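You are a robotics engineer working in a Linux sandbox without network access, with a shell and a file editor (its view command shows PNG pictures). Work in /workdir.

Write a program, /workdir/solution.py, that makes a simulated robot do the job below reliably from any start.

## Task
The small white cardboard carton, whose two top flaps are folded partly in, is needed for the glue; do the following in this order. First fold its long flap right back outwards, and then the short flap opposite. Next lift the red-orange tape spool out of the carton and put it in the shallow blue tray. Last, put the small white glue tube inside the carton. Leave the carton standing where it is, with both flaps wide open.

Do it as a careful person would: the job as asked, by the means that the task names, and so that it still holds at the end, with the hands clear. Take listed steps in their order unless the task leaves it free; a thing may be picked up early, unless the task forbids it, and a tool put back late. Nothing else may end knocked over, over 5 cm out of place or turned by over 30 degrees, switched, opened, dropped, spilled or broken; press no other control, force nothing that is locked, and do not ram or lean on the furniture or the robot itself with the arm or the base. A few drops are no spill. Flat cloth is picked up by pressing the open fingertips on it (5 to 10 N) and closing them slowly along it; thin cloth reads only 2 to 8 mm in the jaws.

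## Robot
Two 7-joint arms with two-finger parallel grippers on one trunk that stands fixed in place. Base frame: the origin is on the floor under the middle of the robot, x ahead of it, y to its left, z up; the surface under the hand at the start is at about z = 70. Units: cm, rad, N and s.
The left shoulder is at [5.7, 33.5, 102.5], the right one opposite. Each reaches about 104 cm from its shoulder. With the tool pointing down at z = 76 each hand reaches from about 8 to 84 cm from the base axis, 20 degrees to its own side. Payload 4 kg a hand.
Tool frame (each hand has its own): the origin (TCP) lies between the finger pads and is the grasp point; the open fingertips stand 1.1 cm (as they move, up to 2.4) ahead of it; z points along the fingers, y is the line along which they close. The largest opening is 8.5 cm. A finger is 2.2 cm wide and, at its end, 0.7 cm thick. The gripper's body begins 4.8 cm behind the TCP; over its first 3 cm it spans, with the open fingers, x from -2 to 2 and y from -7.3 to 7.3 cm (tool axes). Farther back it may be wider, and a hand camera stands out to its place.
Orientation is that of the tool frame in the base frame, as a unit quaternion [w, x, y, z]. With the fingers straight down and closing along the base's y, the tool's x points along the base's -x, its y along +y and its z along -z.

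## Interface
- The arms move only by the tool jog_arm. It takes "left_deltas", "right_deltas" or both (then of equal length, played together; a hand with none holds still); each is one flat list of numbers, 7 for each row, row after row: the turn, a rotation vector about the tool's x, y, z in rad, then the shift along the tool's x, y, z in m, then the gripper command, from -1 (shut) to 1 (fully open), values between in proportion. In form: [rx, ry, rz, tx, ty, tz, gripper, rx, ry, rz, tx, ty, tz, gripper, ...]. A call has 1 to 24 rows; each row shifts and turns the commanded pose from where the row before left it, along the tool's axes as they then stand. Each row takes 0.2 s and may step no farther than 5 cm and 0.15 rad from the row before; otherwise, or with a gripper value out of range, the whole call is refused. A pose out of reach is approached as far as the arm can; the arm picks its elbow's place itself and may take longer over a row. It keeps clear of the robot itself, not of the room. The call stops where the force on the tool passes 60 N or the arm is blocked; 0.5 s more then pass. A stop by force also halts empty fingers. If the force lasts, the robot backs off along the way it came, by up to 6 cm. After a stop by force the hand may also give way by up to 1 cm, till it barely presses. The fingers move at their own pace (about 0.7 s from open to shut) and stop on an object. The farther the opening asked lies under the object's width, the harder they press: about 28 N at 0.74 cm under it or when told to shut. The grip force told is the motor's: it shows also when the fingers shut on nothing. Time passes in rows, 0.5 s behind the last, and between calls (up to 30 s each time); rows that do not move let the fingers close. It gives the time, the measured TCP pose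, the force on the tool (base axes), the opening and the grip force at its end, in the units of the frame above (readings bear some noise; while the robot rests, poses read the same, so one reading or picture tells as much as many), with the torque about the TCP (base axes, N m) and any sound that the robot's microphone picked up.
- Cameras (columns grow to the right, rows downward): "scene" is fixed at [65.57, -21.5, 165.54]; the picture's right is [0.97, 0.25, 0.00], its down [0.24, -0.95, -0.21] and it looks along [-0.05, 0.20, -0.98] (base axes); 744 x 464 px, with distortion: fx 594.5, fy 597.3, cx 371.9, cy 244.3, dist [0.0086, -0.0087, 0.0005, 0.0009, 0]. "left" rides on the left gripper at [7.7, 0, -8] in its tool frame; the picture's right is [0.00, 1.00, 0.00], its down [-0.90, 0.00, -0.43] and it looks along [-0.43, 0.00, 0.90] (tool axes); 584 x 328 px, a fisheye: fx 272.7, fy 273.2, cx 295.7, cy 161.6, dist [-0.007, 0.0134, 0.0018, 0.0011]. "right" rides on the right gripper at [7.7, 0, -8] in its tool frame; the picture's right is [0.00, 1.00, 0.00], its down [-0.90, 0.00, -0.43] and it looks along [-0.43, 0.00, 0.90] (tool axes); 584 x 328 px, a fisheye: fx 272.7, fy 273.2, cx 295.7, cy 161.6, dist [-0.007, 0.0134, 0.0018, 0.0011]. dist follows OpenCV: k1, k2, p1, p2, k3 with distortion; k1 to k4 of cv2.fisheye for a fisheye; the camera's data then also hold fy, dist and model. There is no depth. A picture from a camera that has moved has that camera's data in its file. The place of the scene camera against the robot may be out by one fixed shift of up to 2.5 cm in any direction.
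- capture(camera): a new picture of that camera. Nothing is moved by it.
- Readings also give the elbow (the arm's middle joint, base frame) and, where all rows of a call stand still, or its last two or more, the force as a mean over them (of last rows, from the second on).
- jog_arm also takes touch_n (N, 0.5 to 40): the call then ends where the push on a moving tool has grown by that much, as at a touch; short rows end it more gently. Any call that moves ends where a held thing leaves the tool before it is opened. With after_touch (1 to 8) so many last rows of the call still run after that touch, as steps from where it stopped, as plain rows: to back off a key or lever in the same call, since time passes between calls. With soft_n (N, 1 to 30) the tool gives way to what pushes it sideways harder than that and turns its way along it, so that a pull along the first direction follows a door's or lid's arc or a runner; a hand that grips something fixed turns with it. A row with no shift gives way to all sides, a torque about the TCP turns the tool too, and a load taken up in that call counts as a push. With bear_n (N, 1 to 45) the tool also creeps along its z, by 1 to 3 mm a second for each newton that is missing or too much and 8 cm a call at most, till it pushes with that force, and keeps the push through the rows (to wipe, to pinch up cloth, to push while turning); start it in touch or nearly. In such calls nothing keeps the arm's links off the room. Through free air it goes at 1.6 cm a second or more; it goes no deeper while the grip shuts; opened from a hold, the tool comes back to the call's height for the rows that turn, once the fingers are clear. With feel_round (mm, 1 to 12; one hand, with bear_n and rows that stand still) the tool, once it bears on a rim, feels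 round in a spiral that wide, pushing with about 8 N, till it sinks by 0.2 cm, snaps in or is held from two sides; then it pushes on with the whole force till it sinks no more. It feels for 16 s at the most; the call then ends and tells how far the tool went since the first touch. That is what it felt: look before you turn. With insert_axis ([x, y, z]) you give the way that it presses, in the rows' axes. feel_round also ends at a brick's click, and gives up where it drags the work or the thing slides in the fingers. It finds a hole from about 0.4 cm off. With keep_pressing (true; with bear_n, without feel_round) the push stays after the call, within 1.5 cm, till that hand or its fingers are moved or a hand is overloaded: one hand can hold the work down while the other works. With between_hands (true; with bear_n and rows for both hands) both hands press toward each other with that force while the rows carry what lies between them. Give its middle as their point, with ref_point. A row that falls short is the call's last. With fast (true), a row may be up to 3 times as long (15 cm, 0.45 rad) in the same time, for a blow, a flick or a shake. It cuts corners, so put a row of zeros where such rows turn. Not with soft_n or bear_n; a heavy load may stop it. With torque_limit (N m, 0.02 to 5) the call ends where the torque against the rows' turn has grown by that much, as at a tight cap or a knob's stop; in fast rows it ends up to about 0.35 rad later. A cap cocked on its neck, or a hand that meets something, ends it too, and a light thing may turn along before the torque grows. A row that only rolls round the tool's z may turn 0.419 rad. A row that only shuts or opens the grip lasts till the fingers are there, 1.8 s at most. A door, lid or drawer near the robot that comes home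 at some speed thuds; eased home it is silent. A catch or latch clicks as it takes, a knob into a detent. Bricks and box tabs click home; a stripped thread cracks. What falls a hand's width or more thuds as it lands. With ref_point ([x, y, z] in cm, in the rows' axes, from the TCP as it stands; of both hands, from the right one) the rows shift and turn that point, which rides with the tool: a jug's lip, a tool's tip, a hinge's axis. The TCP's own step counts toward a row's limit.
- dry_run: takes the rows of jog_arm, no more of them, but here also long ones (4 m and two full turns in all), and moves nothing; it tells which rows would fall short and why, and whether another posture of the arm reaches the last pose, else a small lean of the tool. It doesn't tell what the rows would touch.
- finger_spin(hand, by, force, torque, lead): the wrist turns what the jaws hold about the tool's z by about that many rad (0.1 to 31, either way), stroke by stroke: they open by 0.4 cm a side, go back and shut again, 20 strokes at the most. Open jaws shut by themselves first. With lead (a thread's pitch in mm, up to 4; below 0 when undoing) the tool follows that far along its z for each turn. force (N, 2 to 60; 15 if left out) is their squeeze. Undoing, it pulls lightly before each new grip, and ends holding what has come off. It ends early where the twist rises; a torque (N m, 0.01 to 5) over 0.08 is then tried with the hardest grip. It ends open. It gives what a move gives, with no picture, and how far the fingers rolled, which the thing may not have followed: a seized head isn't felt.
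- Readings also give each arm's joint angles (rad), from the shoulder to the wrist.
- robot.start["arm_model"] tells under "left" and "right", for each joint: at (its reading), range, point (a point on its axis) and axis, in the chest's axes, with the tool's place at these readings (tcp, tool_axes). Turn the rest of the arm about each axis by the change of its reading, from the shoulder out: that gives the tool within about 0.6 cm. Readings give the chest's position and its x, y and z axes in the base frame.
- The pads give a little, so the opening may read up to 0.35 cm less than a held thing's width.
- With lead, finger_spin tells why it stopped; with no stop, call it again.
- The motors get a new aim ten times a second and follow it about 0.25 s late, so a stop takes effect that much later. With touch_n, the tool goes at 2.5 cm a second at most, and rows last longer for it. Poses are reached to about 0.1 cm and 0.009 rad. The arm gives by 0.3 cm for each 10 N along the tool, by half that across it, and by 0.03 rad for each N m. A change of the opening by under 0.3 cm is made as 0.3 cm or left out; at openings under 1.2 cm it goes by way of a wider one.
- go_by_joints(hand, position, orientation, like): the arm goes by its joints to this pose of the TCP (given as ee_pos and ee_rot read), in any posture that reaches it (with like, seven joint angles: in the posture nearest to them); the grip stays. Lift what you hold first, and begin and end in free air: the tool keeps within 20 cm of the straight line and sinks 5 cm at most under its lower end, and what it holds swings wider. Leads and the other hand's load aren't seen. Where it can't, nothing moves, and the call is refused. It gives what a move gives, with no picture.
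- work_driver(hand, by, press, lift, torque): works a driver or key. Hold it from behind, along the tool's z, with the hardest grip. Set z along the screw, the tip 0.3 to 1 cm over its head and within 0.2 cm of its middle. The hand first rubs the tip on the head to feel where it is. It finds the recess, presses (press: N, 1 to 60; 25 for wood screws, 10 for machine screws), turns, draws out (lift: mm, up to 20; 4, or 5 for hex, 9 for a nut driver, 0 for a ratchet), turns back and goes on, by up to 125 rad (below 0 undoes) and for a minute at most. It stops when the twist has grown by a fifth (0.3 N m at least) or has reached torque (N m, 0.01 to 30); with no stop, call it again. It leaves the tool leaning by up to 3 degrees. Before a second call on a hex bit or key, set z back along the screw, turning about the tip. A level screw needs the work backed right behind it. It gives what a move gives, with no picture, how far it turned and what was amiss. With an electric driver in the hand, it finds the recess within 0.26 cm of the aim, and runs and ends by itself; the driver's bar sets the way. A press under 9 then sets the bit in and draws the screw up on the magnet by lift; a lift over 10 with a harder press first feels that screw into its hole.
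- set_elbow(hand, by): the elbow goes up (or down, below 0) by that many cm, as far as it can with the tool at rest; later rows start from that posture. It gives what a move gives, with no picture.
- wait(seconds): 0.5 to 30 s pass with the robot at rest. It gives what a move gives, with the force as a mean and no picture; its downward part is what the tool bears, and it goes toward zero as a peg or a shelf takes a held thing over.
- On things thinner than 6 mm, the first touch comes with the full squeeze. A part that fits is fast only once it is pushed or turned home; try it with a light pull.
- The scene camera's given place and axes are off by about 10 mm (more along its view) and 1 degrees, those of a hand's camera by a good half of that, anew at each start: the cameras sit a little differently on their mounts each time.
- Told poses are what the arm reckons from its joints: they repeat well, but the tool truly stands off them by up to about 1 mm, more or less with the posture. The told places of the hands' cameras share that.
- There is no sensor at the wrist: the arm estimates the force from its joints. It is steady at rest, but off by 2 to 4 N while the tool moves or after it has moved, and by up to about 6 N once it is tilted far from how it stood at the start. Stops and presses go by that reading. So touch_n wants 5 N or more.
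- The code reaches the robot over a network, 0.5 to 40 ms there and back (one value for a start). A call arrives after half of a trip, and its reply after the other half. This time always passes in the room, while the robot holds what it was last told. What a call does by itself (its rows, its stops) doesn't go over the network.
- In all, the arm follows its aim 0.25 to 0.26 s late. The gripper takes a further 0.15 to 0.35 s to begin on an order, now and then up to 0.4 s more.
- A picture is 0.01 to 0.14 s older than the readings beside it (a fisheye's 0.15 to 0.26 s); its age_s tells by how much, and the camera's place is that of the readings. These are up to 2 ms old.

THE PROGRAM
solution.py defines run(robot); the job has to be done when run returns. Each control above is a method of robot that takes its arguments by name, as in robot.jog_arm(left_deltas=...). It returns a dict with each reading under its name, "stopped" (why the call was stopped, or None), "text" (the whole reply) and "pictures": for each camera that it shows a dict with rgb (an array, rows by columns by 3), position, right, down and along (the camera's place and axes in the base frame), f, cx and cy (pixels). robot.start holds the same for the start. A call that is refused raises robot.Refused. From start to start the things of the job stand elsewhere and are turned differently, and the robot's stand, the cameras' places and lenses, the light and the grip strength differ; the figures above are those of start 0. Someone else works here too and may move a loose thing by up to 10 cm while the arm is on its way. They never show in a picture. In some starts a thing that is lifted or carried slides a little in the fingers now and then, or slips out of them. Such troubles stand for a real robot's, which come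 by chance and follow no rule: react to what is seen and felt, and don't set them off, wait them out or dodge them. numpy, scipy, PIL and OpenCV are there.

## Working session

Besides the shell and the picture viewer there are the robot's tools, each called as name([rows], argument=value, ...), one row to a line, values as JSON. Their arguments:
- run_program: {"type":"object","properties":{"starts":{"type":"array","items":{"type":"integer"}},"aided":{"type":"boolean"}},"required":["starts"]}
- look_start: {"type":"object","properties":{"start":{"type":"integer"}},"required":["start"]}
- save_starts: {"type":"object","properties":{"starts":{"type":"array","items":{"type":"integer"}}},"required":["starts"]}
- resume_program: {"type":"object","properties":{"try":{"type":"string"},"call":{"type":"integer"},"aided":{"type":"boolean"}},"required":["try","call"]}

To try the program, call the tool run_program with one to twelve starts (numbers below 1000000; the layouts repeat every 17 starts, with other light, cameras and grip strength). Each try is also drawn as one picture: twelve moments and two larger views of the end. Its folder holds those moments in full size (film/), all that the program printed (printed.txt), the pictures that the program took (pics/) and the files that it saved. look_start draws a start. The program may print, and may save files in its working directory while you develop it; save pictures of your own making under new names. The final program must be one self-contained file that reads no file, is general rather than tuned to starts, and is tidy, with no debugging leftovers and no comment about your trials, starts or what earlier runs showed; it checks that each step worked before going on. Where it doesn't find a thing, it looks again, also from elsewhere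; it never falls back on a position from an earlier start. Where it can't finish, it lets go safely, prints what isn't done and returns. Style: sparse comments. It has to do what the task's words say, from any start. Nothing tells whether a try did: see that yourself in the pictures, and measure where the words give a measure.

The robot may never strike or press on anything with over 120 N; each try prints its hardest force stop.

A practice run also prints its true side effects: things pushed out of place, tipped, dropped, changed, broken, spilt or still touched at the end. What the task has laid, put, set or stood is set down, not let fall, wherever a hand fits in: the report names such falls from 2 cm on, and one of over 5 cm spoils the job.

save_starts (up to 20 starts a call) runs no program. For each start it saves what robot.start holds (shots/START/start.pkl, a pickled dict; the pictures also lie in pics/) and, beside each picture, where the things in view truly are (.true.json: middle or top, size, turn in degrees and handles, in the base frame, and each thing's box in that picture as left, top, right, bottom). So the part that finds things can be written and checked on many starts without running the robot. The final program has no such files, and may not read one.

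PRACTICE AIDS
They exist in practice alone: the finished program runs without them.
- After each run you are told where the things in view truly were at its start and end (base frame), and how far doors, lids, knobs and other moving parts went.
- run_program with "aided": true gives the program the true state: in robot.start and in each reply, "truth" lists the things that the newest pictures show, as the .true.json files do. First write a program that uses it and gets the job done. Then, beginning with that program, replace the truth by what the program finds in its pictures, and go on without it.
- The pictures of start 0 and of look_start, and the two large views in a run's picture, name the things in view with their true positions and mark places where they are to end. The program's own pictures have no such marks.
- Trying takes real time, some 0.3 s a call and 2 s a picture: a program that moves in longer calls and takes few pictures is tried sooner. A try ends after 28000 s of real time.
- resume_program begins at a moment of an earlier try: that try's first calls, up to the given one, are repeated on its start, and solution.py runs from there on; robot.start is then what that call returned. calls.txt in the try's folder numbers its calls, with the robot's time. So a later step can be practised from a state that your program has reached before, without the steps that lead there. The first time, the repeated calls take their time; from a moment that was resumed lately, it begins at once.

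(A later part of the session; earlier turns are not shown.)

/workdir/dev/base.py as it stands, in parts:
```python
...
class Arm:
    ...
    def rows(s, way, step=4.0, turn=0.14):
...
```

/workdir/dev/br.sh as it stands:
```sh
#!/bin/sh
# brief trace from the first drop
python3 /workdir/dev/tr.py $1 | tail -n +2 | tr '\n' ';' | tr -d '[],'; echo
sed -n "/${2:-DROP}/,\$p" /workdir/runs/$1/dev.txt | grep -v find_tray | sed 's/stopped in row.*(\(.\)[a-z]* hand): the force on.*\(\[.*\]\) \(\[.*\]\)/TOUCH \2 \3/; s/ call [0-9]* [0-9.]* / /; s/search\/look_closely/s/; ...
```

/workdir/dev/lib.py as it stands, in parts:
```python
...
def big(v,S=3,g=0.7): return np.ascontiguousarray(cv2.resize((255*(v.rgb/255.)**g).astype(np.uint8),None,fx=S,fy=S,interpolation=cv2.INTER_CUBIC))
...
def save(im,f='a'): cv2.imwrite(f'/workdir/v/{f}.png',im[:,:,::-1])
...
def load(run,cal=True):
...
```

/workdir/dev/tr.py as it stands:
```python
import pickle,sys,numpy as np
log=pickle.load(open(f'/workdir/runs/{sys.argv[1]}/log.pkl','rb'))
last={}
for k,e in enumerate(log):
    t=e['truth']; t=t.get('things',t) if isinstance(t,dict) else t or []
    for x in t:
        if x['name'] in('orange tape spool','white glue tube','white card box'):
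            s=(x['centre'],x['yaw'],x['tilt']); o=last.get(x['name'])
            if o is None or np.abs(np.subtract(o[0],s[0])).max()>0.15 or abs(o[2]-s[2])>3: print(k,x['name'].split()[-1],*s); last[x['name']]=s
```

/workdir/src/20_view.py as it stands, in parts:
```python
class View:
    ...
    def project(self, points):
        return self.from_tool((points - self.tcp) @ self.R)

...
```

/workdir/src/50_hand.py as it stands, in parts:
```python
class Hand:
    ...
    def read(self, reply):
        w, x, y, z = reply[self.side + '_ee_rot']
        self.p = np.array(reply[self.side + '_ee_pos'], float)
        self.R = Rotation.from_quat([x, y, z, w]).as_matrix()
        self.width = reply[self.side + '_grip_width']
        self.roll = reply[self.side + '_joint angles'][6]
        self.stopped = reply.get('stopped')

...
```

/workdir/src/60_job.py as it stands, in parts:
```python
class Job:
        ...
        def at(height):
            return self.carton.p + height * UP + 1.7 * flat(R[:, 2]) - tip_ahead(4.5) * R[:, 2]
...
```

run_program(starts=[117,118,119,120,121,122,123,124,125,126,127,128])

```text
start 117: the program ran to its end; ended at 128 s after 88 calls; force stops 0; side effects: none; picture: runs/027_start117/film.png
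truly, at the start (base frame, cm): white box lid middle [73.0, -4.3, 76.8], turned to 125.0 degrees (shut 175.0, open 0.0); white box flap middle [73.0, -6.4, 75.9], turned to -125.0 degrees (shut -170.0, open 0.0); board tray top [59.7, -35.9, 70.2], turned -176.0 degrees; white glue tube middle [58.8, 15.5, 70.5], turned 176.0 degrees; white card box middle [73.0, -5.0, 72.1], turned 0.0 degrees; blue board tray middle [59.7, -35.9, 71.2], turned -176.0 degrees
truly, at the end (base frame, cm): white box lid middle [73.0, 0.6, 74.2], turned to 1.8 degrees (shut 175.0, open 0.0); white box flap middle [73.0, -9.5, 74.2], turned to -2.7 degrees (shut -170.0, open 0.0); orange tape spool middle [59.5, -35.6, 71.5], turned -89.0 degrees; board tray top [59.7, -35.9, 70.2], turned -176.0 degrees; white glue tube middle [73.2, -5.0, 70.6], turned 180.0 degrees; white card box middle [73.0, -5.0, 72.1], turned 0.0 degrees; blue board tray middle [59.7, -35.9, 71.2], turned -176.0 degrees; grey scrap tray middle [56.3, -70.2, 71.2], turned -90.0 degrees; steel alcohol dish middle [68.2, -65.2, 71.6], turned -90.0 degrees
truly, parts that move: white box lid turns from 175 (shut) to 0 (open) degrees: 125 at the start, 1.8 to 125 on the way, 1.8 at the end; white box flap turns from -170 (shut) to 0 (open) degrees: -125 at the start, -125 to -2.7 on the way, -2.7 at the end; pliers handle turns from 0 (shut) to 38 (open) degrees: 0 at the start, 0 to 0 on the way, 0 at the end; foil tape tail turns from 0 (shut) to 100 (open) degrees: -0.2 at the start, -0.2 to -0.2 on the way, -0.2 at the end; foil tape tail turns from 0 (shut) to 100 (open) degrees: -0.2 at the start, -0.2 to -0.2 on the way, -0.2 at the end; foil tape tail turns from 0 (shut) to 100 (open) degrees: 0.2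 at the start, 0.2 to 0.2 on the way, 0.2 at the end; curved tweezers arm turns from 0 (shut) to 4 (open) degrees: -0 at the start, -0 to -0 on the way, -0 at the end
The job is done.

start 118: the program ran to its end; ended at 131 s after 86 calls; force stops 0; side effects: none; picture: runs/027_start118/film.png
truly, at the start (base frame, cm): white box lid middle [68.0, -4.3, 76.8], turned to 125.0 degrees (shut 175.0, open 0.0); white box flap middle [68.0, -6.4, 75.9], turned to -125.0 degrees (shut -170.0, open 0.0); orange tape spool middle [68.0, -5.0, 71.4], turned -90.0 degrees; board tray top [52.7, -38.1, 70.2], turned -142.0 degrees; white glue tube middle [54.8, 36.7, 70.5], turned 91.0 degrees; white card box middle [68.0, -5.0, 72.1], turned 0.0 degrees; blue board tray middle [52.7, -38.1, 71.2], turned -142.0 degrees; empty red can middle [76.6, 40.4, 76.8], turned -132.0 degrees
truly, at the end (base frame, cm): white box lid middle [68.0, 0.6, 74.2], turned to 1.0 degrees (shut 175.0, open 0.0); white box flap middle [68.0, -9.6, 74.2], turned to -2.8 degrees (shut -170.0, open 0.0); orange tape spool middle [52.5, -38.7, 71.5], turned -90.0 degrees; board tray top [52.7, -38.1, 70.2], turned -142.0 degrees; white glue tube middle [68.1, -5.1, 70.6], turned -179.0 degrees; white card box middle [68.0, -5.0, 72.1], turned 0.0 degrees; blue board tray middle [52.7, -38.1, 71.2], turned -142.0 degrees; grey scrap tray middle [51.3, -70.2, 71.2], turned -90.0 degrees; empty red can middle [76.6, 40.4, 76.8], turned -132.0 degrees; steel alcohol dish middle [63.2, -65.2, 71.6], turned -90.0 degrees
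truly, parts that move: white box lid turns from 175 (shut) to 0 (open) degrees: 125 at the start, 1 to 125 on the way, 1 at the end; white box flap turns from -170 (shut) to 0 (open) degrees: -125 at the start, -125 to -2.8 on the way, -2.8 at the end; pliers handle turns from 0 (shut) to 38 (open) degrees: 0 at the start, 0 to 0 on the way, 0 at the end; curved tweezers arm turns from 0 (shut) to 4 (open) degrees: -0 at the start, -0 to -0 on the way, -0 at the end
The job is done.

start 119: the program ran to its end; ended at 150 s after 96 calls; force stops 0; side effects: none; picture: runs/027_start119/film.png
truly, at the start (base frame, cm): white box lid middle [73.0, -4.3, 76.8], turned to 125.0 degrees (shut 175.0, open 0.0); white box flap middle [73.0, -6.4, 75.9], turned to -125.0 degrees (shut -170.0, open 0.0); orange tape spool middle [73.0, -5.0, 71.4], turned -90.0 degrees; board tray top [71.9, -19.3, 70.2], turned 15.0 degrees; white glue tube middle [66.3, 31.3, 70.5], turned -103.0 degrees; white card box middle [73.0, -5.0, 72.1], turned 0.0 degrees; blue board tray middle [71.9, -19.3, 71.2], turned 15.0 degrees
truly, at the end (base frame, cm): white box lid middle [73.0, 0.6, 74.2], turned to 0.7 degrees (shut 175.0, open 0.0); white box flap middle [73.0, -9.5, 74.2], turned to -1.0 degrees (shut -170.0, open 0.0); orange tape spool middle [72.0, -19.6, 71.5], turned -90.0 degrees; board tray top [71.9, -19.3, 70.2], turned 15.0 degrees; white glue tube middle [73.1, -5.1, 70.6], turned -179.0 degrees; white card box middle [73.0, -5.0, 72.1], turned 0.0 degrees; grey scrap tray middle [56.3, -70.2, 71.2], turned -90.0 degrees; steel alcohol dish middle [68.2, -65.2, 71.6], turned -90.0 degrees
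truly, parts that move: white box lid turns from 175 (shut) to 0 (open) degrees: 125 at the start, 0.7 to 125 on the way, 0.7 at the end; white box flap turns from -170 (shut) to 0 (open) degrees: -125 at the start, -125 to -1 on the way, -1 at the end; pliers handle turns from 0 (shut) to 38 (open) degrees: 0 at the start, 0 to 0 on the way, 0 at the end; foil tape tail turns from 0 (shut) to 100 (open) degrees: -0.2 at the start, -0.2 to -0.2 on the way, -0.2 at the end; foil tape tail turns from 0 (shut) to 100 (open) degrees: -0.2 at the start, -0.2 to -0.2 on the way, -0.2 at the end; foil tape tail turns from 0 (shut) to 100 (open) degrees: 0.2 at the start, 0.2 to 0.2 on the way, 0.2 at the end; curved tweezers arm turns from 0 (shut) to 4 (open) degrees: -0 at the start, -0 to -0 on the way, -0 at the end
The job is done.

start 120: the program ran to its end; ended at 129 s after 86 calls; force stops 0; side effects: none; picture: runs/027_start120/film.png
truly, at the start (base frame, cm): white box lid middle [78.0, 5.7, 76.8], turned to 125.0 degrees (shut 175.0, open 0.0); white box flap middle [78.0, 3.6, 75.9], turned to -125.0 degrees (shut -170.0, open 0.0); orange tape spool middle [78.0, 5.0, 71.4], turned -90.0 degrees; board tray top [62.6, -37.2, 70.2], turned -67.0 degrees; white glue tube middle [68.4, 20.6, 70.5], turned 166.0 degrees; white card box middle [78.0, 5.0, 72.1], turned 0.0 degrees; blue board tray middle [62.6, -37.2, 71.2], turned -67.0 degrees
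truly, at the end (base frame, cm): white box lid middle [77.9, 10.8, 74.3], turned to 2.6 degrees (shut 175.0, open 0.0); white box flap middle [78.1, 0.6, 74.3], turned to -4.3 degrees (shut -170.0, open 0.0); orange tape spool middle [61.2, -34.4, 71.5], turned -50.0 degrees; board tray top [62.6, -37.2, 70.2], turned -67.0 degrees; white glue tube middle [78.0, 5.1, 70.6], turned -179.0 degrees; white card box middle [78.0, 5.1, 72.1], turned 1.0 degrees; blue board tray middle [62.6, -37.2, 71.2], turned -67.0 degrees; grey scrap tray middle [61.3, -60.2, 71.2], turned -90.0 degrees; steel alcohol dish middle [73.2, -55.2, 71.6], turned -90.0 degrees
truly, parts that move: white box lid turns from 175 (shut) to 0 (open) degrees: 125 at the start, 2.6 to 125 on the way, 2.6 at the end; white box flap turns from -170 (shut) to 0 (open) degrees: -125 at the start, -125 to -4.3 on the way, -4.3 at the end; pliers handle turns from 0 (shut) to 38 (open) degrees: 0 at the start, 0 to 0 on the way, 0 at the end
The job is done.

start 121: the program ran to its end; ended at 129 s after 84 calls; force stops 0; side effects: none; picture: runs/027_start121/film.png
truly, at the start (base frame, cm): white box lid middle [73.0, -4.3, 76.8], turned to 125.0 degrees (shut 175.0, open 0.0); white box flap middle [73.0, -6.4, 75.9], turned to -125.0 degrees (shut -170.0, open 0.0); orange tape spool middle [73.0, -5.0, 71.4], turned -90.0 degrees; board tray top [73.2, -33.8, 70.2], turned 113.0 degrees; white glue tube middle [57.3, 21.2, 70.5], turned -19.0 degrees; white card box middle [73.0, -5.0, 72.1], turned 0.0 degrees; blue board tray middle [73.2, -33.8, 71.2], turned 113.0 degrees; narrow charger lead tip middle [84.3, -49.3, 70.3], turned 179.0 degrees
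truly, at the end (base frame, cm): white box lid middle [73.0, 0.6, 74.2], turned to 1.9 degrees (shut 175.0, open 0.0); white box flap middle [73.0, -9.5, 74.1], turned to -0.1 degrees (shut -170.0, open 0.0); orange tape spool middle [73.4, -34.0, 71.5], turned -90.0 degrees; board tray top [73.2, -33.8, 70.2], turned 113.0 degrees; white glue tube middle [72.9, -5.0, 70.6], turned 1.0 degrees; white card box middle [73.0, -5.0, 72.1], turned 0.0 degrees; grey scrap tray middle [56.3, -70.2, 71.2], turned -90.0 degrees; blue board tray middle [73.2, -33.8, 71.2], turned 113.0 degrees; steel alcohol dish middle [68.2, -65.2, 71.6], turned -90.0 degrees; empty red can middle [81.6, 40.4, 76.8], turned -132.0 degrees
truly, parts that move: white box lid turns from 175 (shut) to 0 (open) degrees: 125 at the start, 1.9 to 125 on the way, 1.9 at the end; white box flap turns from -170 (shut) to 0 (open) degrees: -125 at the start, -125 to -0.1 on the way, -0.1 at the end; pliers handle turns from 0 (shut) to 38 (open) degrees: 0 at the start, 0 to 0 on the way, 0 at the end; foil tape tail turns from 0 (shut) to 100 (open) degrees: -0.2 at the start, -0.2 to -0.2 on the way, -0.2 at the end; foil tape tail turns from 0 (shut) to 100 (open) degrees: -0.2 at the start, -0.2 to -0.2 on the way, -0.2 at the end; foil tape tail turns from 0 (shut) to 100 (open) degrees: 0.2 at the start, 0.2 to 0.2 on the way, 0.2 at the end; curved tweezers arm turns from 0 (shut) to 4 (open) degrees: -0 at the start, -0 to -0 on the way, -0 at the end
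The job is done.

start 122: the program ran to its end; ended at 138 s after 88 calls; force stops 0; side effects: none; picture: runs/027_start122/film.png
truly, at the start (base frame, cm): white box lid middle [73.0, 0.7, 76.8], turned to 125.0 degrees (shut 175.0, open 0.0); white box flap middle [73.0, -1.4, 75.9], turned to -125.0 degrees (shut -170.0, open 0.0); orange tape spool middle [73.0, 0.0, 71.4], turned -90.0 degrees; board tray top [70.4, -19.2, 70.2], turned -171.0 degrees; white glue tube middle [73.1, 27.2, 70.5], turned 59.0 degrees; white card box middle [73.0, 0.0, 72.1], turned 0.0 degrees; blue board tray middle [70.4, -19.2, 71.2], turned -171.0 degrees
truly, at the end (base frame, cm): white box lid middle [73.1, 5.6, 74.3], turned to 2.6 degrees (shut 175.0, open 0.0); white box flap middle [73.1, -4.6, 74.2], turned to -1.0 degrees (shut -170.0, open 0.0); orange tape spool middle [70.4, -19.1, 71.5], turned -169.0 degrees; board tray top [70.4, -19.2, 70.2], turned -171.0 degrees; white glue tube middle [73.2, 0.0, 70.6], turned 0.0 degrees; white card box middle [73.1, -0.1, 72.1], turned 0.0 degrees; grey scrap tray middle [56.3, -65.2, 71.2], turned -90.0 degrees; steel alcohol dish middle [68.2, -60.2, 71.6], turned -90.0 degrees
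truly, parts that move: white box lid turns from 175 (shut) to 0 (open) degrees: 125 at the start, 2.6 to 125 on the way, 2.6 at the end; white box flap turns from -170 (shut) to 0 (open) degrees: -125 at the start, -125 to -1 on the way, -1 at the end
The job is done.

start 123: the program ran to its end; ended at 138 s after 88 calls; force stops 0; side effects: none; picture: runs/027_start123/film.png
truly, at the start (base frame, cm): white box lid middle [73.0, 0.7, 76.8], turned to 125.0 degrees (shut 175.0, open 0.0); white box flap middle [73.0, -1.4, 75.9], turned to -125.0 degrees (shut -170.0, open 0.0); orange tape spool middle [73.0, 0.0, 71.4], turned -90.0 degrees; board tray top [58.5, -13.9, 70.2], turned 175.0 degrees; white glue tube middle [57.9, 40.6, 70.5], turned 124.0 degrees; white card box middle [73.0, 0.0, 72.1], turned 0.0 degrees; blue board tray middle [58.5, -13.9, 71.2], turned 175.0 degrees
truly, at the end (base frame, cm): white box lid middle [73.0, 5.5, 74.2], turned to 1.3 degrees (shut 175.0, open 0.0); white box flap middle [73.1, -4.6, 74.2], turned to -2.7 degrees (shut -170.0, open 0.0); orange tape spool middle [58.3, -13.8, 71.5], turned -161.0 degrees; board tray top [58.5, -13.9, 70.2], turned 175.0 degrees; white glue tube middle [73.2, 0.1, 70.6], turned 180.0 degrees; white card box middle [73.0, -0.1, 72.1], turned 0.0 degrees; grey scrap tray middle [56.3, -65.2, 71.2], turned -90.0 degrees; steel alcohol dish middle [68.2, -60.2, 71.6], turned -90.0 degrees; blue board tray middle [58.5, -13.9, 71.2], turned 175.0 degrees
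truly, parts that move: white box lid turns from 175 (shut) to 0 (open) degrees: 125 at the start, 1.3 to 125 on the way, 1.3 at the end; white box flap turns from -170 (shut) to 0 (open) degrees: -125 at the start, -125 to -2.7 on the way, -2.7 at the end; pliers handle turns from 0 (shut) to 38 (open) degrees: 0 at the start, 0 to 0 on the way, 0 at the end; near board catch slides from 0 (shut) to 1 (open) mm: -0 at the start, -0 to -0 on the way, -0 at the end; curved tweezers arm turns from 0 (shut) to 4 (open) degrees: -0 at the start, -0 to -0 on the way, -0 at the end
The job is done.

start 124: the program ran to its end; ended at 161 s after 110 calls; force stops 0; side effects: none; picture: runs/027_start124/film.png
truly, at the start (base frame, cm): white box lid middle [73.0, 5.7, 76.8], turned to 125.0 degrees (shut 175.0, open 0.0); white box flap middle [73.0, 3.6, 75.9], turned to -125.0 degrees (shut -170.0, open 0.0); orange tape spool middle [73.0, 5.0, 71.4], turned -90.0 degrees; board tray top [74.2, -18.8, 70.2], turned 60.0 degrees; white glue tube middle [60.6, 45.8, 70.5], turned -52.0 degrees; white card box middle [73.0, 5.0, 72.1], turned 0.0 degrees; blue board tray middle [74.2, -18.8, 71.2], turned 60.0 degrees
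truly, at the end (base frame, cm): white box lid middle [73.1, 10.6, 74.3], turned to 3.5 degrees (shut 175.0, open 0.0); white box flap middle [73.2, 0.4, 74.2], turned to -2.4 degrees (shut -170.0, open 0.0); orange tape spool middle [74.4, -18.5, 71.5], turned -168.0 degrees; board tray top [74.2, -18.8, 70.2], turned 60.0 degrees; white glue tube middle [73.1, 5.0, 70.6], turned -1.0 degrees; white card box middle [73.1, 5.0, 72.1], turned 0.0 degrees; grey scrap tray middle [56.3, -60.2, 71.2], turned -90.0 degrees; steel alcohol dish middle [68.2, -55.2, 71.6], turned -90.0 degrees; sponge middle [68.0, -65.8, 71.6]; blue phone cover middle [57.5, -74.5, 71.1], turned 0.0 degrees
truly, parts that move: white box lid turns from 175 (shut) to 0 (open) degrees: 125 at the start, 3.5 to 125 on the way, 3.5 at the end; white box flap turns from -170 (shut) to 0 (open) degrees: -125 at the start, -125 to -2.4 on the way, -2.4 at the end; pliers handle turns from 0 (shut) to 38 (open) degrees: 0 at the start, 0 to 0 on the way, 0 at the end; foil tape tail turns from 0 (shut) to 100 (open) degrees: -0.2 at the start, -0.2 to -0.2 on the way, -0.2 at the end; foil tape tail turns from 0 (shut) to 100 (open) degrees: 0.2 at the start, 0.2 to 0.2 on the way, 0.2 at the end; curved tweezers arm turns from 0 (shut) to 4 (open) degrees: -0 at the start, -0 to -0 on the way, -0 at the end; foil tape tail turns from 0 (shut) to 100 (open) degrees: -0.2 at the start, -0.2 to -0.2 on the way, -0.2 at the end
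The job is done.

start 125: the program ran to its end; ended at 133 s after 87 calls; force stops 0; side effects: none; picture: runs/027_start125/film.png
truly, at the start (base frame, cm): white box lid middle [73.0, -4.3, 76.8], turned to 125.0 degrees (shut 175.0, open 0.0); white box flap middle [73.0, -6.4, 75.9], turned to -125.0 degrees (shut -170.0, open 0.0); orange tape spool middle [73.0, -5.0, 71.4], turned -90.0 degrees; board tray top [62.8, -38.5, 70.2], turned 17.0 degrees; white glue tube middle [59.0, 12.3, 70.5], turned 14.0 degrees; white card box middle [73.0, -5.0, 72.1], turned 0.0 degrees; blue board tray middle [62.8, -38.5, 71.2], turned 17.0 degrees; narrow charger lead tip middle [84.3, -49.3, 70.3], turned 179.0 degrees; empty red can middle [81.6, 40.4, 76.8], turned -132.0 degrees; steel alcohol dish middle [68.2, -65.2, 71.6], turned -90.0 degrees
truly, at the end (base frame, cm): white box lid middle [72.9, 0.6, 74.2], turned to 1.6 degrees (shut 175.0, open 0.0); white box flap middle [73.0, -9.5, 74.1], turned to 0.0 degrees (shut -170.0, open 0.0); orange tape spool middle [63.1, -38.6, 71.5], turned -90.0 degrees; board tray top [62.8, -38.5, 70.2], turned 17.0 degrees; white glue tube middle [72.9, -5.1, 70.6], turned 0.0 degrees; white card box middle [72.9, -5.0, 72.1], turned 0.0 degrees; blue board tray middle [62.8, -38.5, 71.2], turned 17.0 degrees; grey scrap tray middle [56.3, -70.2, 71.2], turned -90.0 degrees; steel alcohol dish middle [68.2, -65.2, 71.6], turned -90.0 degrees
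truly, parts that move: white box lid turns from 175 (shut) to 0 (open) degrees: 125 at the start, 1.6 to 125 on the way, 1.6 at the end; white box flap turns from -170 (shut) to 0 (open) degrees: -125 at the start, -125 to 0 on the way, 0 at the end; pliers handle turns from 0 (shut) to 38 (open) degrees: 0 at the start, 0 to 0 on the way, 0 at the end
The job is done.

start 126: the program ran to its end; ended at 497 s after 261 calls; force stops 0; side effects: none; picture: runs/027_start126/film.png
truly, at the start (base frame, cm): white box lid middle [73.0, 5.7, 76.8], turned to 125.0 degrees (shut 175.0, open 0.0); white box flap middle [73.0, 3.6, 75.9], turned to -125.0 degrees (shut -170.0, open 0.0); orange tape spool middle [73.0, 5.0, 71.4], turned -90.0 degrees; board tray top [65.6, -12.0, 70.2], turned 95.0 degrees; white glue tube middle [66.1, 6.2, 70.5], turned 74.0 degrees; white card box middle [73.0, 5.0, 72.1], turned 0.0 degrees; blue board tray middle [65.6, -12.0, 71.2], turned 95.0 degrees
truly, at the end (base frame, cm): white box lid middle [73.0, 10.6, 74.3], turned to 2.3 degrees (shut 175.0, open 0.0); white box flap middle [73.0, 0.4, 74.2], turned to -2.9 degrees (shut -170.0, open 0.0); orange tape spool middle [65.4, -12.0, 71.5], turned -162.0 degrees; board tray top [65.6, -12.0, 70.2], turned 95.0 degrees; white card box middle [73.0, 4.9, 72.1], turned 0.0 degrees; grey scrap tray middle [56.3, -60.2, 71.2], turned -90.0 degrees; steel alcohol dish middle [68.2, -55.2, 71.6], turned -90.0 degrees; sponge middle [68.0, -65.8, 71.6]; blue phone cover middle [57.5, -74.5, 71.1], turned 0.0 degrees
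truly, parts that move: white box lid turns from 175 (shut) to 0 (open) degrees: 125 at the start, 2.3 to 125 on the way, 2.3 at the end; white box flap turns from -170 (shut) to 0 (open) degrees: -125 at the start, -125 to -2.9 on the way, -2.9 at the end; pliers handle turns from 0 (shut) to 38 (open) degrees: 0 at the start, 0 to 0 on the way, 0 at the end; foil tape tail turns from 0 (shut) to 100 (open) degrees: -0.2 at the start, -0.2 to -0.2 on the way, -0.2 at the end; foil tape tail turns from 0 (shut) to 100 (open) degrees: -0.2 at the start, -0.2 to -0.2 on the way, -0.2 at the end; foil tape tail turns from 0 (shut) to 100 (open) degrees: 0.2 at the start, 0.2 to 0.2 on the way, 0.2 at the end; curved tweezers arm turns from 0 (shut) to 4 (open) degrees: -0 at the start, -0 to -0 on the way, -0 at the end; donor phone screen slides from 0 (shut) to 1 (open) mm: 0.1 at the start, 0.1 to 0.1 on the way, 0.1 at the end
Stopped: the glue tube was not found. Not done: putting the glue tube in the carton; checking that both flaps are still wide open.

start 127: the program ran to its end; ended at 148 s after 101 calls; force stops 0; side effects: none; picture: runs/027_start127/film.png
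truly, at the start (base frame, cm): white box lid middle [68.0, 0.7, 76.8], turned to 125.0 degrees (shut 175.0, open 0.0); white box flap middle [68.0, -1.4, 75.9], turned to -125.0 degrees (shut -170.0, open 0.0); orange tape spool middle [68.0, 0.0, 71.4], turned -90.0 degrees; board tray top [69.2, -30.8, 70.2], turned 153.0 degrees; white glue tube middle [52.0, 22.7, 70.5], turned -29.0 degrees; white card box middle [68.0, 0.0, 72.1], turned 0.0 degrees; blue board tray middle [69.2, -30.8, 71.2], turned 153.0 degrees; narrow charger lead tip middle [79.3, -44.3, 70.3], turned 179.0 degrees; wide charger lead tip middle [85.9, -41.8, 70.3], turned 135.0 degrees; empty red can middle [76.6, 45.4, 76.8], turned -132.0 degrees; steel alcohol dish middle [63.2, -60.2, 71.6], turned -90.0 degrees; gold phone back cover middle [100.9, -21.8, 96.1], turned -147.0 degrees; stripped phone frame middle [99.0, -11.2, 95.3], turned -106.0 degrees; dark phone frame middle [102.1, -24.2, 95.5], turned -152.0 degrees; foil tape strip middle [98.5, -7.1, 95.2], turned -106.0 degrees; narrow white charger middle [85.9, -51.0, 72.6], turned -104.0 degrees
truly, at the end (base frame, cm): white box lid middle [68.0, 5.6, 74.3], turned to 3.1 degrees (shut 175.0, open 0.0); white box flap middle [68.0, -4.5, 74.2], turned to -2.2 degrees (shut -170.0, open 0.0); orange tape spool middle [69.1, -31.1, 71.5], turned -90.0 degrees; board tray top [69.2, -30.8, 70.2], turned 153.0 degrees; white glue tube middle [67.9, 0.1, 70.6], turned 0.0 degrees; white card box middle [68.0, 0.0, 72.1], turned 0.0 degrees; grey scrap tray middle [51.3, -65.2, 71.2], turned -90.0 degrees; steel alcohol dish middle [63.2, -60.2, 71.6], turned -90.0 degrees; blue board tray middle [69.2, -30.8, 71.2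], turned 153.0 degrees; empty red can middle [76.6, 45.4, 76.8], turned -132.0 degrees; sponge middle [63.0, -70.8, 71.6]
truly, parts that move: white box lid turns from 175 (shut) to 0 (open) degrees: 125 at the start, 3.1 to 125 on the way, 3.1 at the end; white box flap turns from -170 (shut) to 0 (open) degrees: -125 at the start, -125 to -2.2 on the way, -2.2 at the end; pliers handle turns from 0 (shut) to 38 (open) degrees: 0 at the start, 0 to 0 on the way, 0 at the end; foil tape tail turns from 0 (shut) to 100 (open) degrees: -0.2 at the start, -0.2 to -0.2 on the way, -0.2 at the end; foil tape tail turns from 0 (shut) to 100 (open) degrees: -0.2 at the start, -0.2 to -0.2 on the way, -0.2 at the end; foil tape tail turns from 0 (shut) to 100 (open) degrees: 0.2 at the start, 0.2 to 0.2 on the way, 0.2 at the end; curved tweezers arm turns from 0 (shut) to 4 (open) degrees: -0 at the start, -0 to -0 on the way, -0 at the end
The job is done.

start 128: the program ran to its end; ended at 125 s after 79 calls; force stops 0; side effects: none; picture: runs/027_start128/film.png
truly, at the start (base frame, cm): white box lid middle [68.0, -4.3, 76.8], turned to 125.0 degrees (shut 175.0, open 0.0); white box flap middle [68.0, -6.4, 75.9], turned to -125.0 degrees (shut -170.0, open 0.0); orange tape spool middle [68.0, -5.0, 71.4], turned -90.0 degrees; board tray top [52.5, -31.1, 70.2], turned 122.0 degrees; white glue tube middle [49.8, 25.6, 70.5], turned -15.0 degrees; white card box middle [68.0, -5.0, 72.1], turned 0.0 degrees; blue board tray middle [52.5, -31.1, 71.2], turned 122.0 degrees; empty red can middle [76.6, 40.4, 76.8], turned -132.0 degrees
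truly, at the end (base frame, cm): white box lid middle [68.0, 0.6, 74.3], turned to 2.5 degrees (shut 175.0, open 0.0); white box flap middle [68.0, -9.5, 74.2], turned to -2.7 degrees (shut -170.0, open 0.0); orange tape spool middle [52.7, -31.1, 71.5], turned -90.0 degrees; board tray top [52.5, -31.1, 70.2], turned 122.0 degrees; white glue tube middle [67.9, -5.1, 70.6], turned 0.0 degrees; white card box middle [68.0, -5.0, 72.1], turned 0.0 degrees; blue board tray middle [52.5, -31.1, 71.2], turned 122.0 degrees; grey scrap tray middle [51.3, -70.2, 71.2], turned -90.0 degrees; empty red can middle [76.6, 40.4, 76.8], turned -132.0 degrees; steel alcohol dish middle [63.2, -65.2, 71.6], turned -90.0 degrees
truly, parts that move: white box lid turns from 175 (shut) to 0 (open) degrees: 125 at the start, 2.5 to 125 on the way, 2.5 at the end; white box flap turns from -170 (shut) to 0 (open) degrees: -125 at the start, -125 to -2.7 on the way, -2.7 at the end; pliers handle turns from 0 (shut) to 38 (open) degrees: 0 at the start, 0 to 0 on the way, 0 at the end
The job is done.
```

```bash
cd /workdir && sh dev/br.sh 027_start126 find_tubes 70
```

```text
tubes [82.67 58.19 70.56] yaw 8 tilt 0 m 0.24 | [84.75 64.12 70.56] yaw -162 tilt 0 m 0.20
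tubes [66.09 6.39 70.44] yaw 75 tilt 7 m 0.57 | [ 71.91 -57.11 70.6 ] yaw 111 tilt 1 m 0.55
LOOK 10 left locate_tube/search/look_for_tube [66.19 6.43 86.91]
carton [73.05 4.85 70. ] yaw 0 tilt 0 m 0.91 flaps [2. 2.]
tubes [66.12 6.04 70.56] yaw 73 tilt 0 m 0.86
LOOK 11 left pick_tube [66.19 6.04 80.56]
tubes [66.12 6.14 70.39] yaw 74 tilt 7 m 0.84 | [65.58 7.18 70.56] yaw -80 tilt 0 m 0.32
grip 2.2 -> 2.21 [66.19 6.04 80.55] lean 0
grip 0.7 -> 1.12 [65.85 6.18 72.69] lean 6
STOP call 72 tube_to_carton/carry stopped in row 4 (left hand): the held thing left the tool; the commanded po
grip 0.7 -> 0.72 [65.92 6.16 78.23] lean 5
LOOK 12 left tube_stowed/look_at_carton [72.61 5.08 84.99]
carton [72.98 4.96 70. ] yaw 0 tilt 0 m 0.99 flaps [2. 2.]
tube_inside False
LOOK 13 left look_for_tube [66.09 6.12 87.1 ]
carton [73.07 4.87 70. ] yaw -0 tilt 0 m 0.86 flaps [2. 2.]
tubes [74.75 18.36 70.39] yaw -13 tilt 7 m 0.20 | [69.11 -2.5 70.38] yaw 13 tilt 7 m 0.14
LOOK 14 left look_for_tube [66.11 6.15 87.01]
carton [72.95 4.88 70. ] yaw 0 tilt 0 m 0.91 flaps [1. 2.]
tubes [ 64.12 -10.09 70.56] yaw -23 tilt 0 m 0.30 | [75.96 16.83 70.38] yaw 170 tilt 7 m 0.25
LOOK 15 left look_for_tube [66.09 6.12 92.98]
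carton [73.16 4.97 70. ] yaw 0 tilt 0 m 0.97 flaps [2. 2.]
tubes [64.83 -9.49 70.56] yaw -37 tilt 0 m 0.42 | [72.27 -5.66 70.39] yaw -93 tilt 7 m 0.35
LOOK 16 left tube_stowed/look_at_carton [72.73 5.15 85. ]
carton [73.02 4.93 70. ] yaw -0 tilt 0 m 1.00 flaps [2. 3.]
tube_inside False
LOOK 17 left locate_tube/search/look_for_tube [66.12 6.19 86.91]
carton [73.09 4.86 70. ] yaw -0 tilt 0 m 0.86 flaps [2. 2.]
tubes [74.6 18.4 70.6] yaw -12 tilt 1 m 0.20 | [63.6 3.89 70.6 ] yaw -45 tilt 1 m 0.15
LOOK 18 left locate_tube/search/look_for_tube [66.14 6.15 87.04]
carton [72.96 4.88 70. ] yaw 0 tilt 0 m 0.87 flaps [1. 2.]
tubes [ 64.16 -10.11 70.6 ] yaw -23 tilt 1 m 0.28 | [76.01 16.73 70.38] yaw 169 tilt 7 m 0.18
LOOK 19 left locate_tube/search/look_for_tube [66.11 6.14 92.98]
carton [73.12 4.93 70. ] yaw 0 tilt 0 m 0.94 flaps [2. 2.]
tubes [72.03 -6.14 70.56] yaw 101 tilt 0 m 0.37 | [64.67 -9.43 70.56] yaw -38 tilt 0 m 0.33
tubes [82.67 58.19 70.56] yaw 8 tilt 0 m 0.24 | [84.75 64.12 70.56] yaw -162 tilt 0 m 0.20
tubes [66.09 6.39 70.44] yaw 75 tilt 7 m 0.57 | [ 71.91 -57.11 70.6 ] yaw 111 tilt 1 m 0.55
LOOK 20 left locate_tube/search/look_for_tube [66.1 6.36 87.03]
carton [73.07 4.83 70. ] yaw 0 tilt 0 m 0.88 flaps [2. 1.]
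tubes [76.74 18.74 70.56] yaw -22 tilt 0 m 0.16 | [62.79 3. 70.56] yaw -21 tilt 0 m 0.12
LOOK 21 left locate_tube/search/look_for_tube [66.1 6.35 87.01]
carton [72.97 4.87 70. ] yaw 0 tilt 0 m 0.89 flaps [1. 2.]
tubes [64.38 -9.8 70.56] yaw -31 tilt 0 m 0.23 | [73.84 16.86 70.56] yaw 170 tilt 0 m 0.18
LOOK 22 left locate_tube/search/look_for_tube [66.1 6.36 93.02]
carton [73.09 4.94 70. ] yaw 0 tilt 0 m 0.94 flaps [2. 2.]
tubes [71.99 -5.35 70.56] yaw -90 tilt 0 m 0.37 | [65.45 2.12 70.56] yaw 87 tilt 0 m 0.28
LOOK 23 right locate_tube/search/look_for_tube [ 71.95 -57.16 87.1 ]
tubes [ 62.24 -59.03 70.56] yaw 93 tilt 0 m 0.67 | [ 62.67 -54.33 70.56] yaw 75 tilt 0 m 0.51
LOOK 24 right locate_tube/search/look_for_tube [ 71.88 -57.23 86.96]
tubes [ 62.17 -53.98 70.4 ] yaw 84 tilt 7 m 0.52 | [ 62.19 -59.38 70.38] yaw -84 tilt 7 m 0.41
LOOK 25 right locate_tube/search/look_for_tube [ 71.41 -56.91 93.03]
tubes [ 62.34 -54.25 70.6 ] yaw 87 tilt 1 m 0.62 | [ 83.29 -68.81 70.39] yaw -125 tilt 7 m 0.46
LOOK 26 left locate_tube/search/overviews [60.13 2.07 98. ]
tubes [70.25 1. 70.4 ] yaw 102 tilt 7 m 0.32 | [70.24 12.27 70.4 ] yaw -100 tilt 7 m 0.19
LOOK 27 right locate_tube/search/overviews [74.72 -4.68 97.36]
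tubes [ 92.45 -37.98 70.6 ] yaw -43 tilt 1 m 0.65 | [ 94.53 -40.22 70.59] yaw -47 tilt 1 m 0.58
LOOK 28 right locate_tube/search/look_for_tube [ 86.93 -37.72 86.02]
tubes [ 96.88 -46.05 70.38] yaw 86 tilt 7 m 0.63 | [ 92.46 -38.15 70.56] yaw -43 tilt 0 m 0.54
LOOK 29 right locate_tube/search/look_for_tube [ 86.95 -37.8 86.11]
tubes [ 96.22 -42.21 70.59] yaw -124 tilt 1 m 0.34 | [ 92.41 -37.61 70.56] yaw 149 tilt 0 m 0.26
LOOK 30 right locate_tube/search/look_for_tube [ 85.18 -37.55 91.78]
tubes [ 92.28 -37.83 70.6 ] yaw -43 tilt 1 m 0.61 | [ 96.9 -50.81 70.56] yaw -118 tilt 0 m 0.53
LOOK 31 right locate_tube/search/look_for_tube [ 88.29 -39.76 85.81]
tubes [ 92.39 -38.06 70.56] yaw -44 tilt 0 m 0.51 | [ 96.8 -50.96 70.56] yaw -127 tilt 0 m 0.51
LOOK 32 right locate_tube/search/look_for_tube [ 88.36 -39.65 85.91]
tubes [ 90.78 -38.41 70.56] yaw -31 tilt 0 m 0.26 | [ 96.79 -46.42 70.4 ] yaw -114 tilt 7 m 0.22
LOOK 33 right locate_tube/search/look_for_tube [ 86.53 -39.56 91.62]
tubes [ 92.33 -37.85 70.59] yaw -43 tilt 1 m 0.63 | [ 99.77 -55.29 70.39] yaw 130 tilt 7 m 0.27
LOOK 34 left locate_tube/search/overviews [55.98 44.97 97.97]
tubes [37.82 23.68 70.56] yaw -116 tilt 0 m 0.50 | [37.23 22.85 70.56] yaw 55 tilt 0 m 0.41
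```

View /workdir/runs/027_start126/film.png

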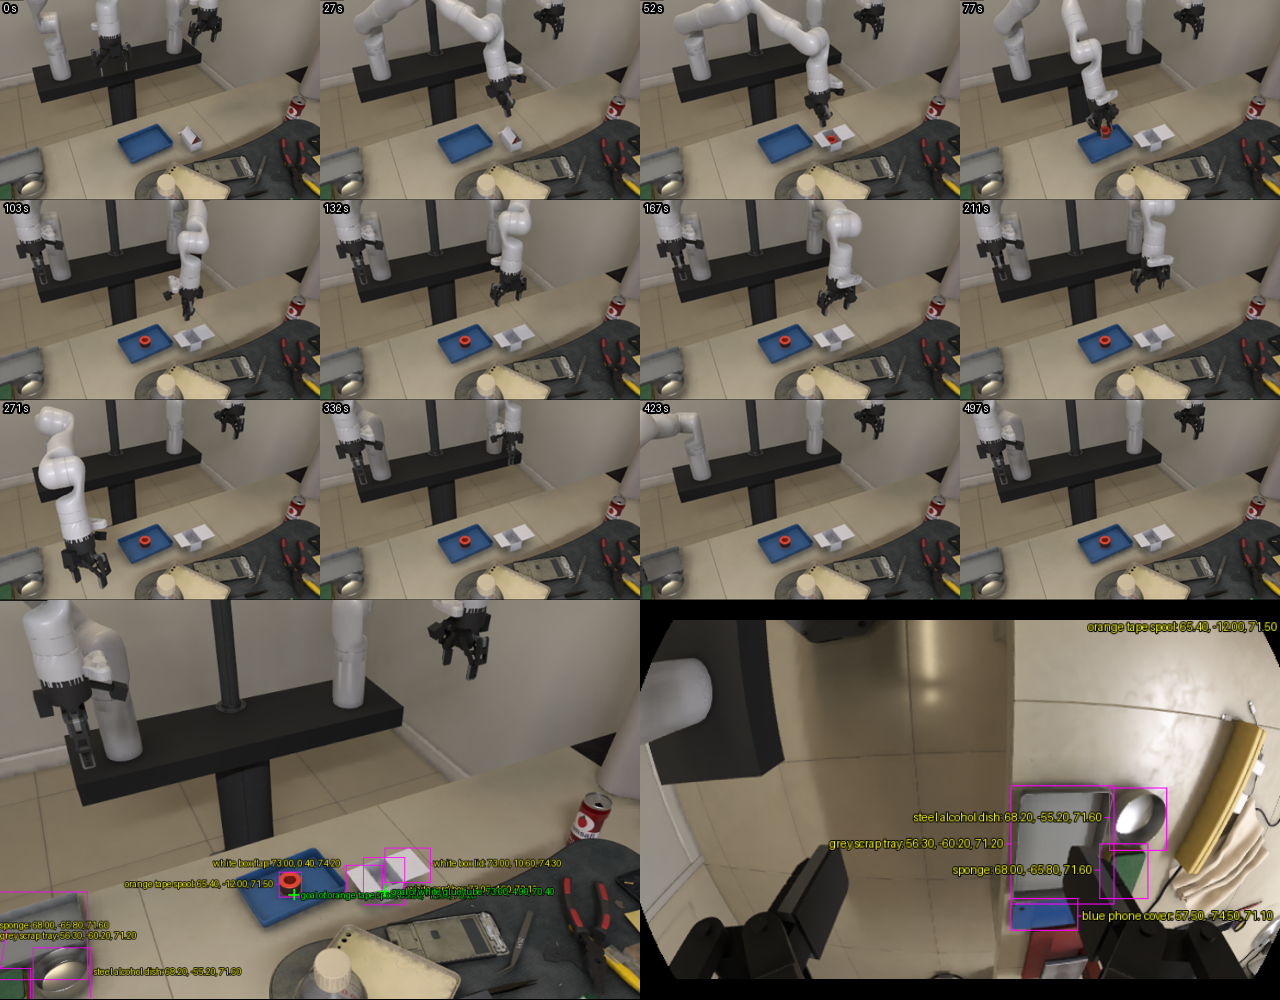

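```bash
cd /workdir && cat dev/crop.py | head -40; cat dev/lib.py | head -60; ls runs/027_start126 runs/027_start126/pics | head -30
```

```text
exec(open('/workdir/dev/lib.py').read())
import sys
# usage: crop.py name run:k ...
name={'s':'orange tape spool','t':'white glue tube','c':'white card box'}[sys.argv[1]]; tiles=[]; C={}
for a in sys.argv[2:]:
    run,k=a.split(':')
    if run not in C: C={run:load(run)}
    v=C[run][int(k)]; t=tru(v.e,name)
    u=v.project(np.array(t['centre'])) if t else np.array([292,164]); im=np.pad(big(v,2),((200,200),(200,200),(0,0)))
    x,y=(2*u+200).astype(int); c=im[y-140:y+140,x-140:x+140].copy(); cv2.putText(c,a[-6:],(5,18),0,.6,(255,255,0),2); tiles.append(c)
while len(tiles)%4: tiles.append(0*tiles[0])
save(np.vstack([np.hstack(tiles[i:i+4]) for i in range(0,len(tiles),4)]))
import glob,pickle,json,os
_src=''.join(open(f).read() for f in sorted(glob.glob('/workdir/src/*.py')))
exec(compile(_src,'sol','exec'))
np.set_printoptions(precision=3,suppress=True,linewidth=200)
def qm(q): return Rotation.from_quat([*q[1:],q[0]]).as_matrix()
def startview(s,h):
    st=pickle.load(open(f'/workdir/shots/{s}/start.pkl','rb'))
    v=View(st['pictures'][h],np.array(st[h+'_ee_pos']),qm(st[h+'_ee_rot']),st[h+'_grip_width']); v.rgb=st['pictures'][h]['rgb']
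    return v
def big(v,S=3,g=0.7): return np.ascontiguousarray(cv2.resize((255*(v.rgb/255.)**g).astype(np.uint8),None,fx=S,fy=S,interpolation=cv2.INTER_CUBIC))
def dots(im,uv,col,S=3,r=1):
    for p in np.reshape(uv,(-1,2)):
        if np.all(np.abs(p)<5000): cv2.circle(im,tuple(int(x) for x in np.round((p+.5)*S-.5)),r,col,-1)
def save(im,f='a'): cv2.imwrite(f'/workdir/v/{f}.png',im[:,:,::-1])
def tru(e,name):
    t=e['truth']
    if isinstance(t,dict): t=t.get('things',t)
    for x in t or []:
        if x['name']==name: return x
def load(run,cal=True):
    log=pickle.load(open(f'/workdir/runs/{run}/log.pkl','rb')); out=[]
    cf=f'/workdir/runs/{run}/mounts.pkl'
    cache=pickle.load(open(cf,'rb')) if os.path.exists(cf) and cal!='redo' else None
    fv={'left':[],'right':[]}; mount={}; told={}; ms=[]
    for k,e in enumerate(log):
        s=e['side']; r=e['reply']
        v=View(e['pic'],np.array(r[s+'_ee_pos']),qm(r[s+'_ee_rot']),min(8.5,r[s+'_grip_width']))
        v.rgb=e['pic']['rgb']; v.e=e; v.tag=e['tag']; v.side=s; v.run=run; v.k=k; v.told=v.mount
        if cache: v.mount=cache[k]
        elif cal:
            told.setdefault(s,v.mount)
            if v.opening>8.35 and len(fv[s])<5:
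                fv[s].append(v); mount[s]=calibrate(fv[s])
            v.mount=mount[s]
        ms.append(v.mount); out.append(v)
    if cal and not cache: pickle.dump(ms,open(cf,'wb'))
    return out
RUNS=sorted(p.split('/')[-2] for p in glob.glob('/workdir/runs/*/log.pkl'))

def tcarton(v):
    b,l,f=(tru(v.e,n) for n in('white card box','white box lid','white box flap'))
    if b is None: return None
    return Thing(at_height(b['centre'],0),turn(rad(b['yaw'])*UP),rad([l['now'] if l else 2.,-f['now'] if f else (125. if v.tag in('survey','shut','shut_end','half') else 2.)]),b['centre'][2]-72.1)
def overlay(v,items,S=2):
    im=big(v,S)
    for thing,outline in items:
        if thing is None: continue
        for k,(image,uv,n,seen) in enumerate(seen_edges(v,thing,outline)):
            dots(im,uv[seen>0],[(255,0,0),(0,255,0)][k],S); dots(im,(uv+2*n)[seen>0],(0,0,255),S,0)
    return im
runs/027_start126:
calls.txt
dev.txt
film
film.png
log.pkl
pics
printed.txt
solution.py

runs/027_start126/pics:
000_left.json
000_left.png
000_right.json
000_right.png
000_scene.json
000_scene.png
005_left.json
005_left.png
010_right.json
010_right.png
015_right.json
015_right.png
020_right.json
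020_right.png
030_right.json
030_right.png
033_right.json
033_right.png
041_right.json
```

```bash
cd /workdir && cat > dev/at.py <<'E'
exec(open('/workdir/dev/lib.py').read())
import sys
# at.py run x y k...
C=load(sys.argv[1]); p=np.array([float(sys.argv[2]),float(sys.argv[3]),70.5]); tiles=[]
for k in sys.argv[4:]:
    v=C[int(k)]; u=v.project(p); im=np.pad(big(v,2),((300,300),(300,300),(0,0)))
    x,y=(2*u+300).astype(int); c=im[y-170:y+170,x-170:x+170].copy(); cv2.putText(c,k,(5,18),0,.6,(255,255,0),2); tiles.append(c)
while len(tiles)%3: tiles.append(0*tiles[0])
save(np.vstack([np.hstack(tiles[i:i+3]) for i in range(0,len(tiles),3)]))
E
python3 dev/at.py 027_start126 68 6 10 12 13 14 15 26
```

```text
(no output)
```

View /workdir/v/a.png

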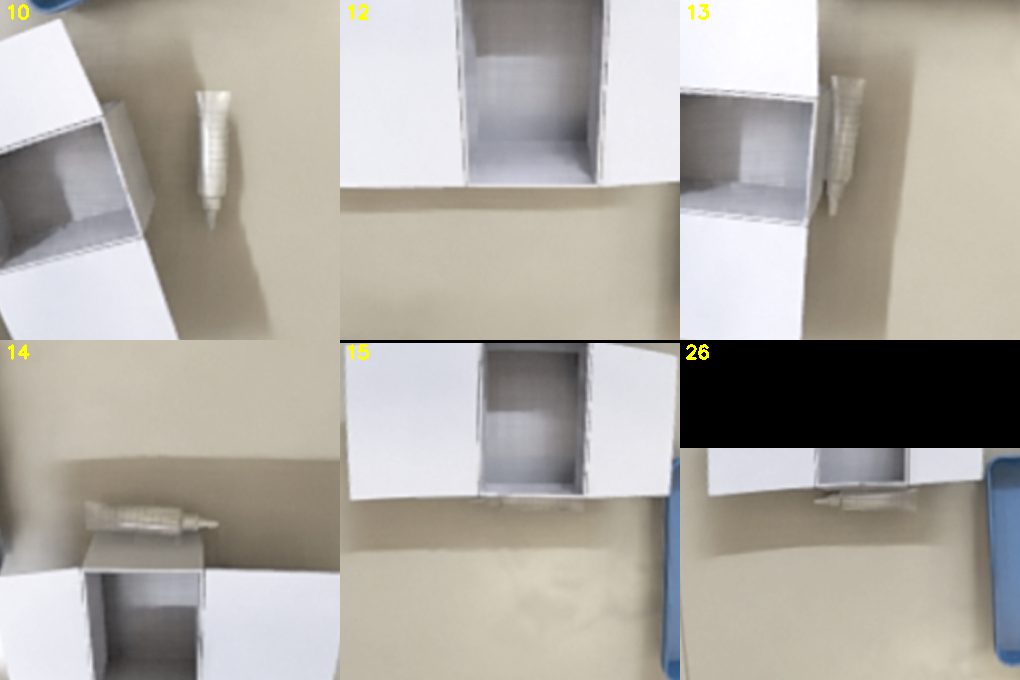

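```bash
cd /workdir && cat > dev/ch.py <<'E'
exec(open('/workdir/dev/lib.py').read())
import sys
C=load(sys.argv[1]); p=np.array([float(sys.argv[2]),float(sys.argv[3]),70.5]); rows=[]
for k in sys.argv[4:]:
    v=C[int(k)]; u=v.project(p).astype(int)
    rgb=cv2.GaussianBlur(v.rgb.astype(np.float32),(0,0),.7)+2
    r,g,b=np.moveaxis(np.log(rgb),-1,0)
    ims=[v.white*.4+.5,(b-r-np.median((b-r)[v.lens]))*5+.5,np.log(v.light)*1.2+.9,(b-np.median(b[v.lens]))*1.2+.9]
    rows.append(np.hstack([cv2.resize(np.pad(i,100)[u[1]+50:u[1]+150,u[0]+50:u[0]+150],None,fx=3,fy=3) for i in ims]))
cv2.imwrite('/workdir/v/a.png',(np.vstack(rows).clip(0,1)*255).astype(np.uint8))
E
python3 dev/ch.py 027_start126 68 6 10 13 14
```

```text
(no output)
```

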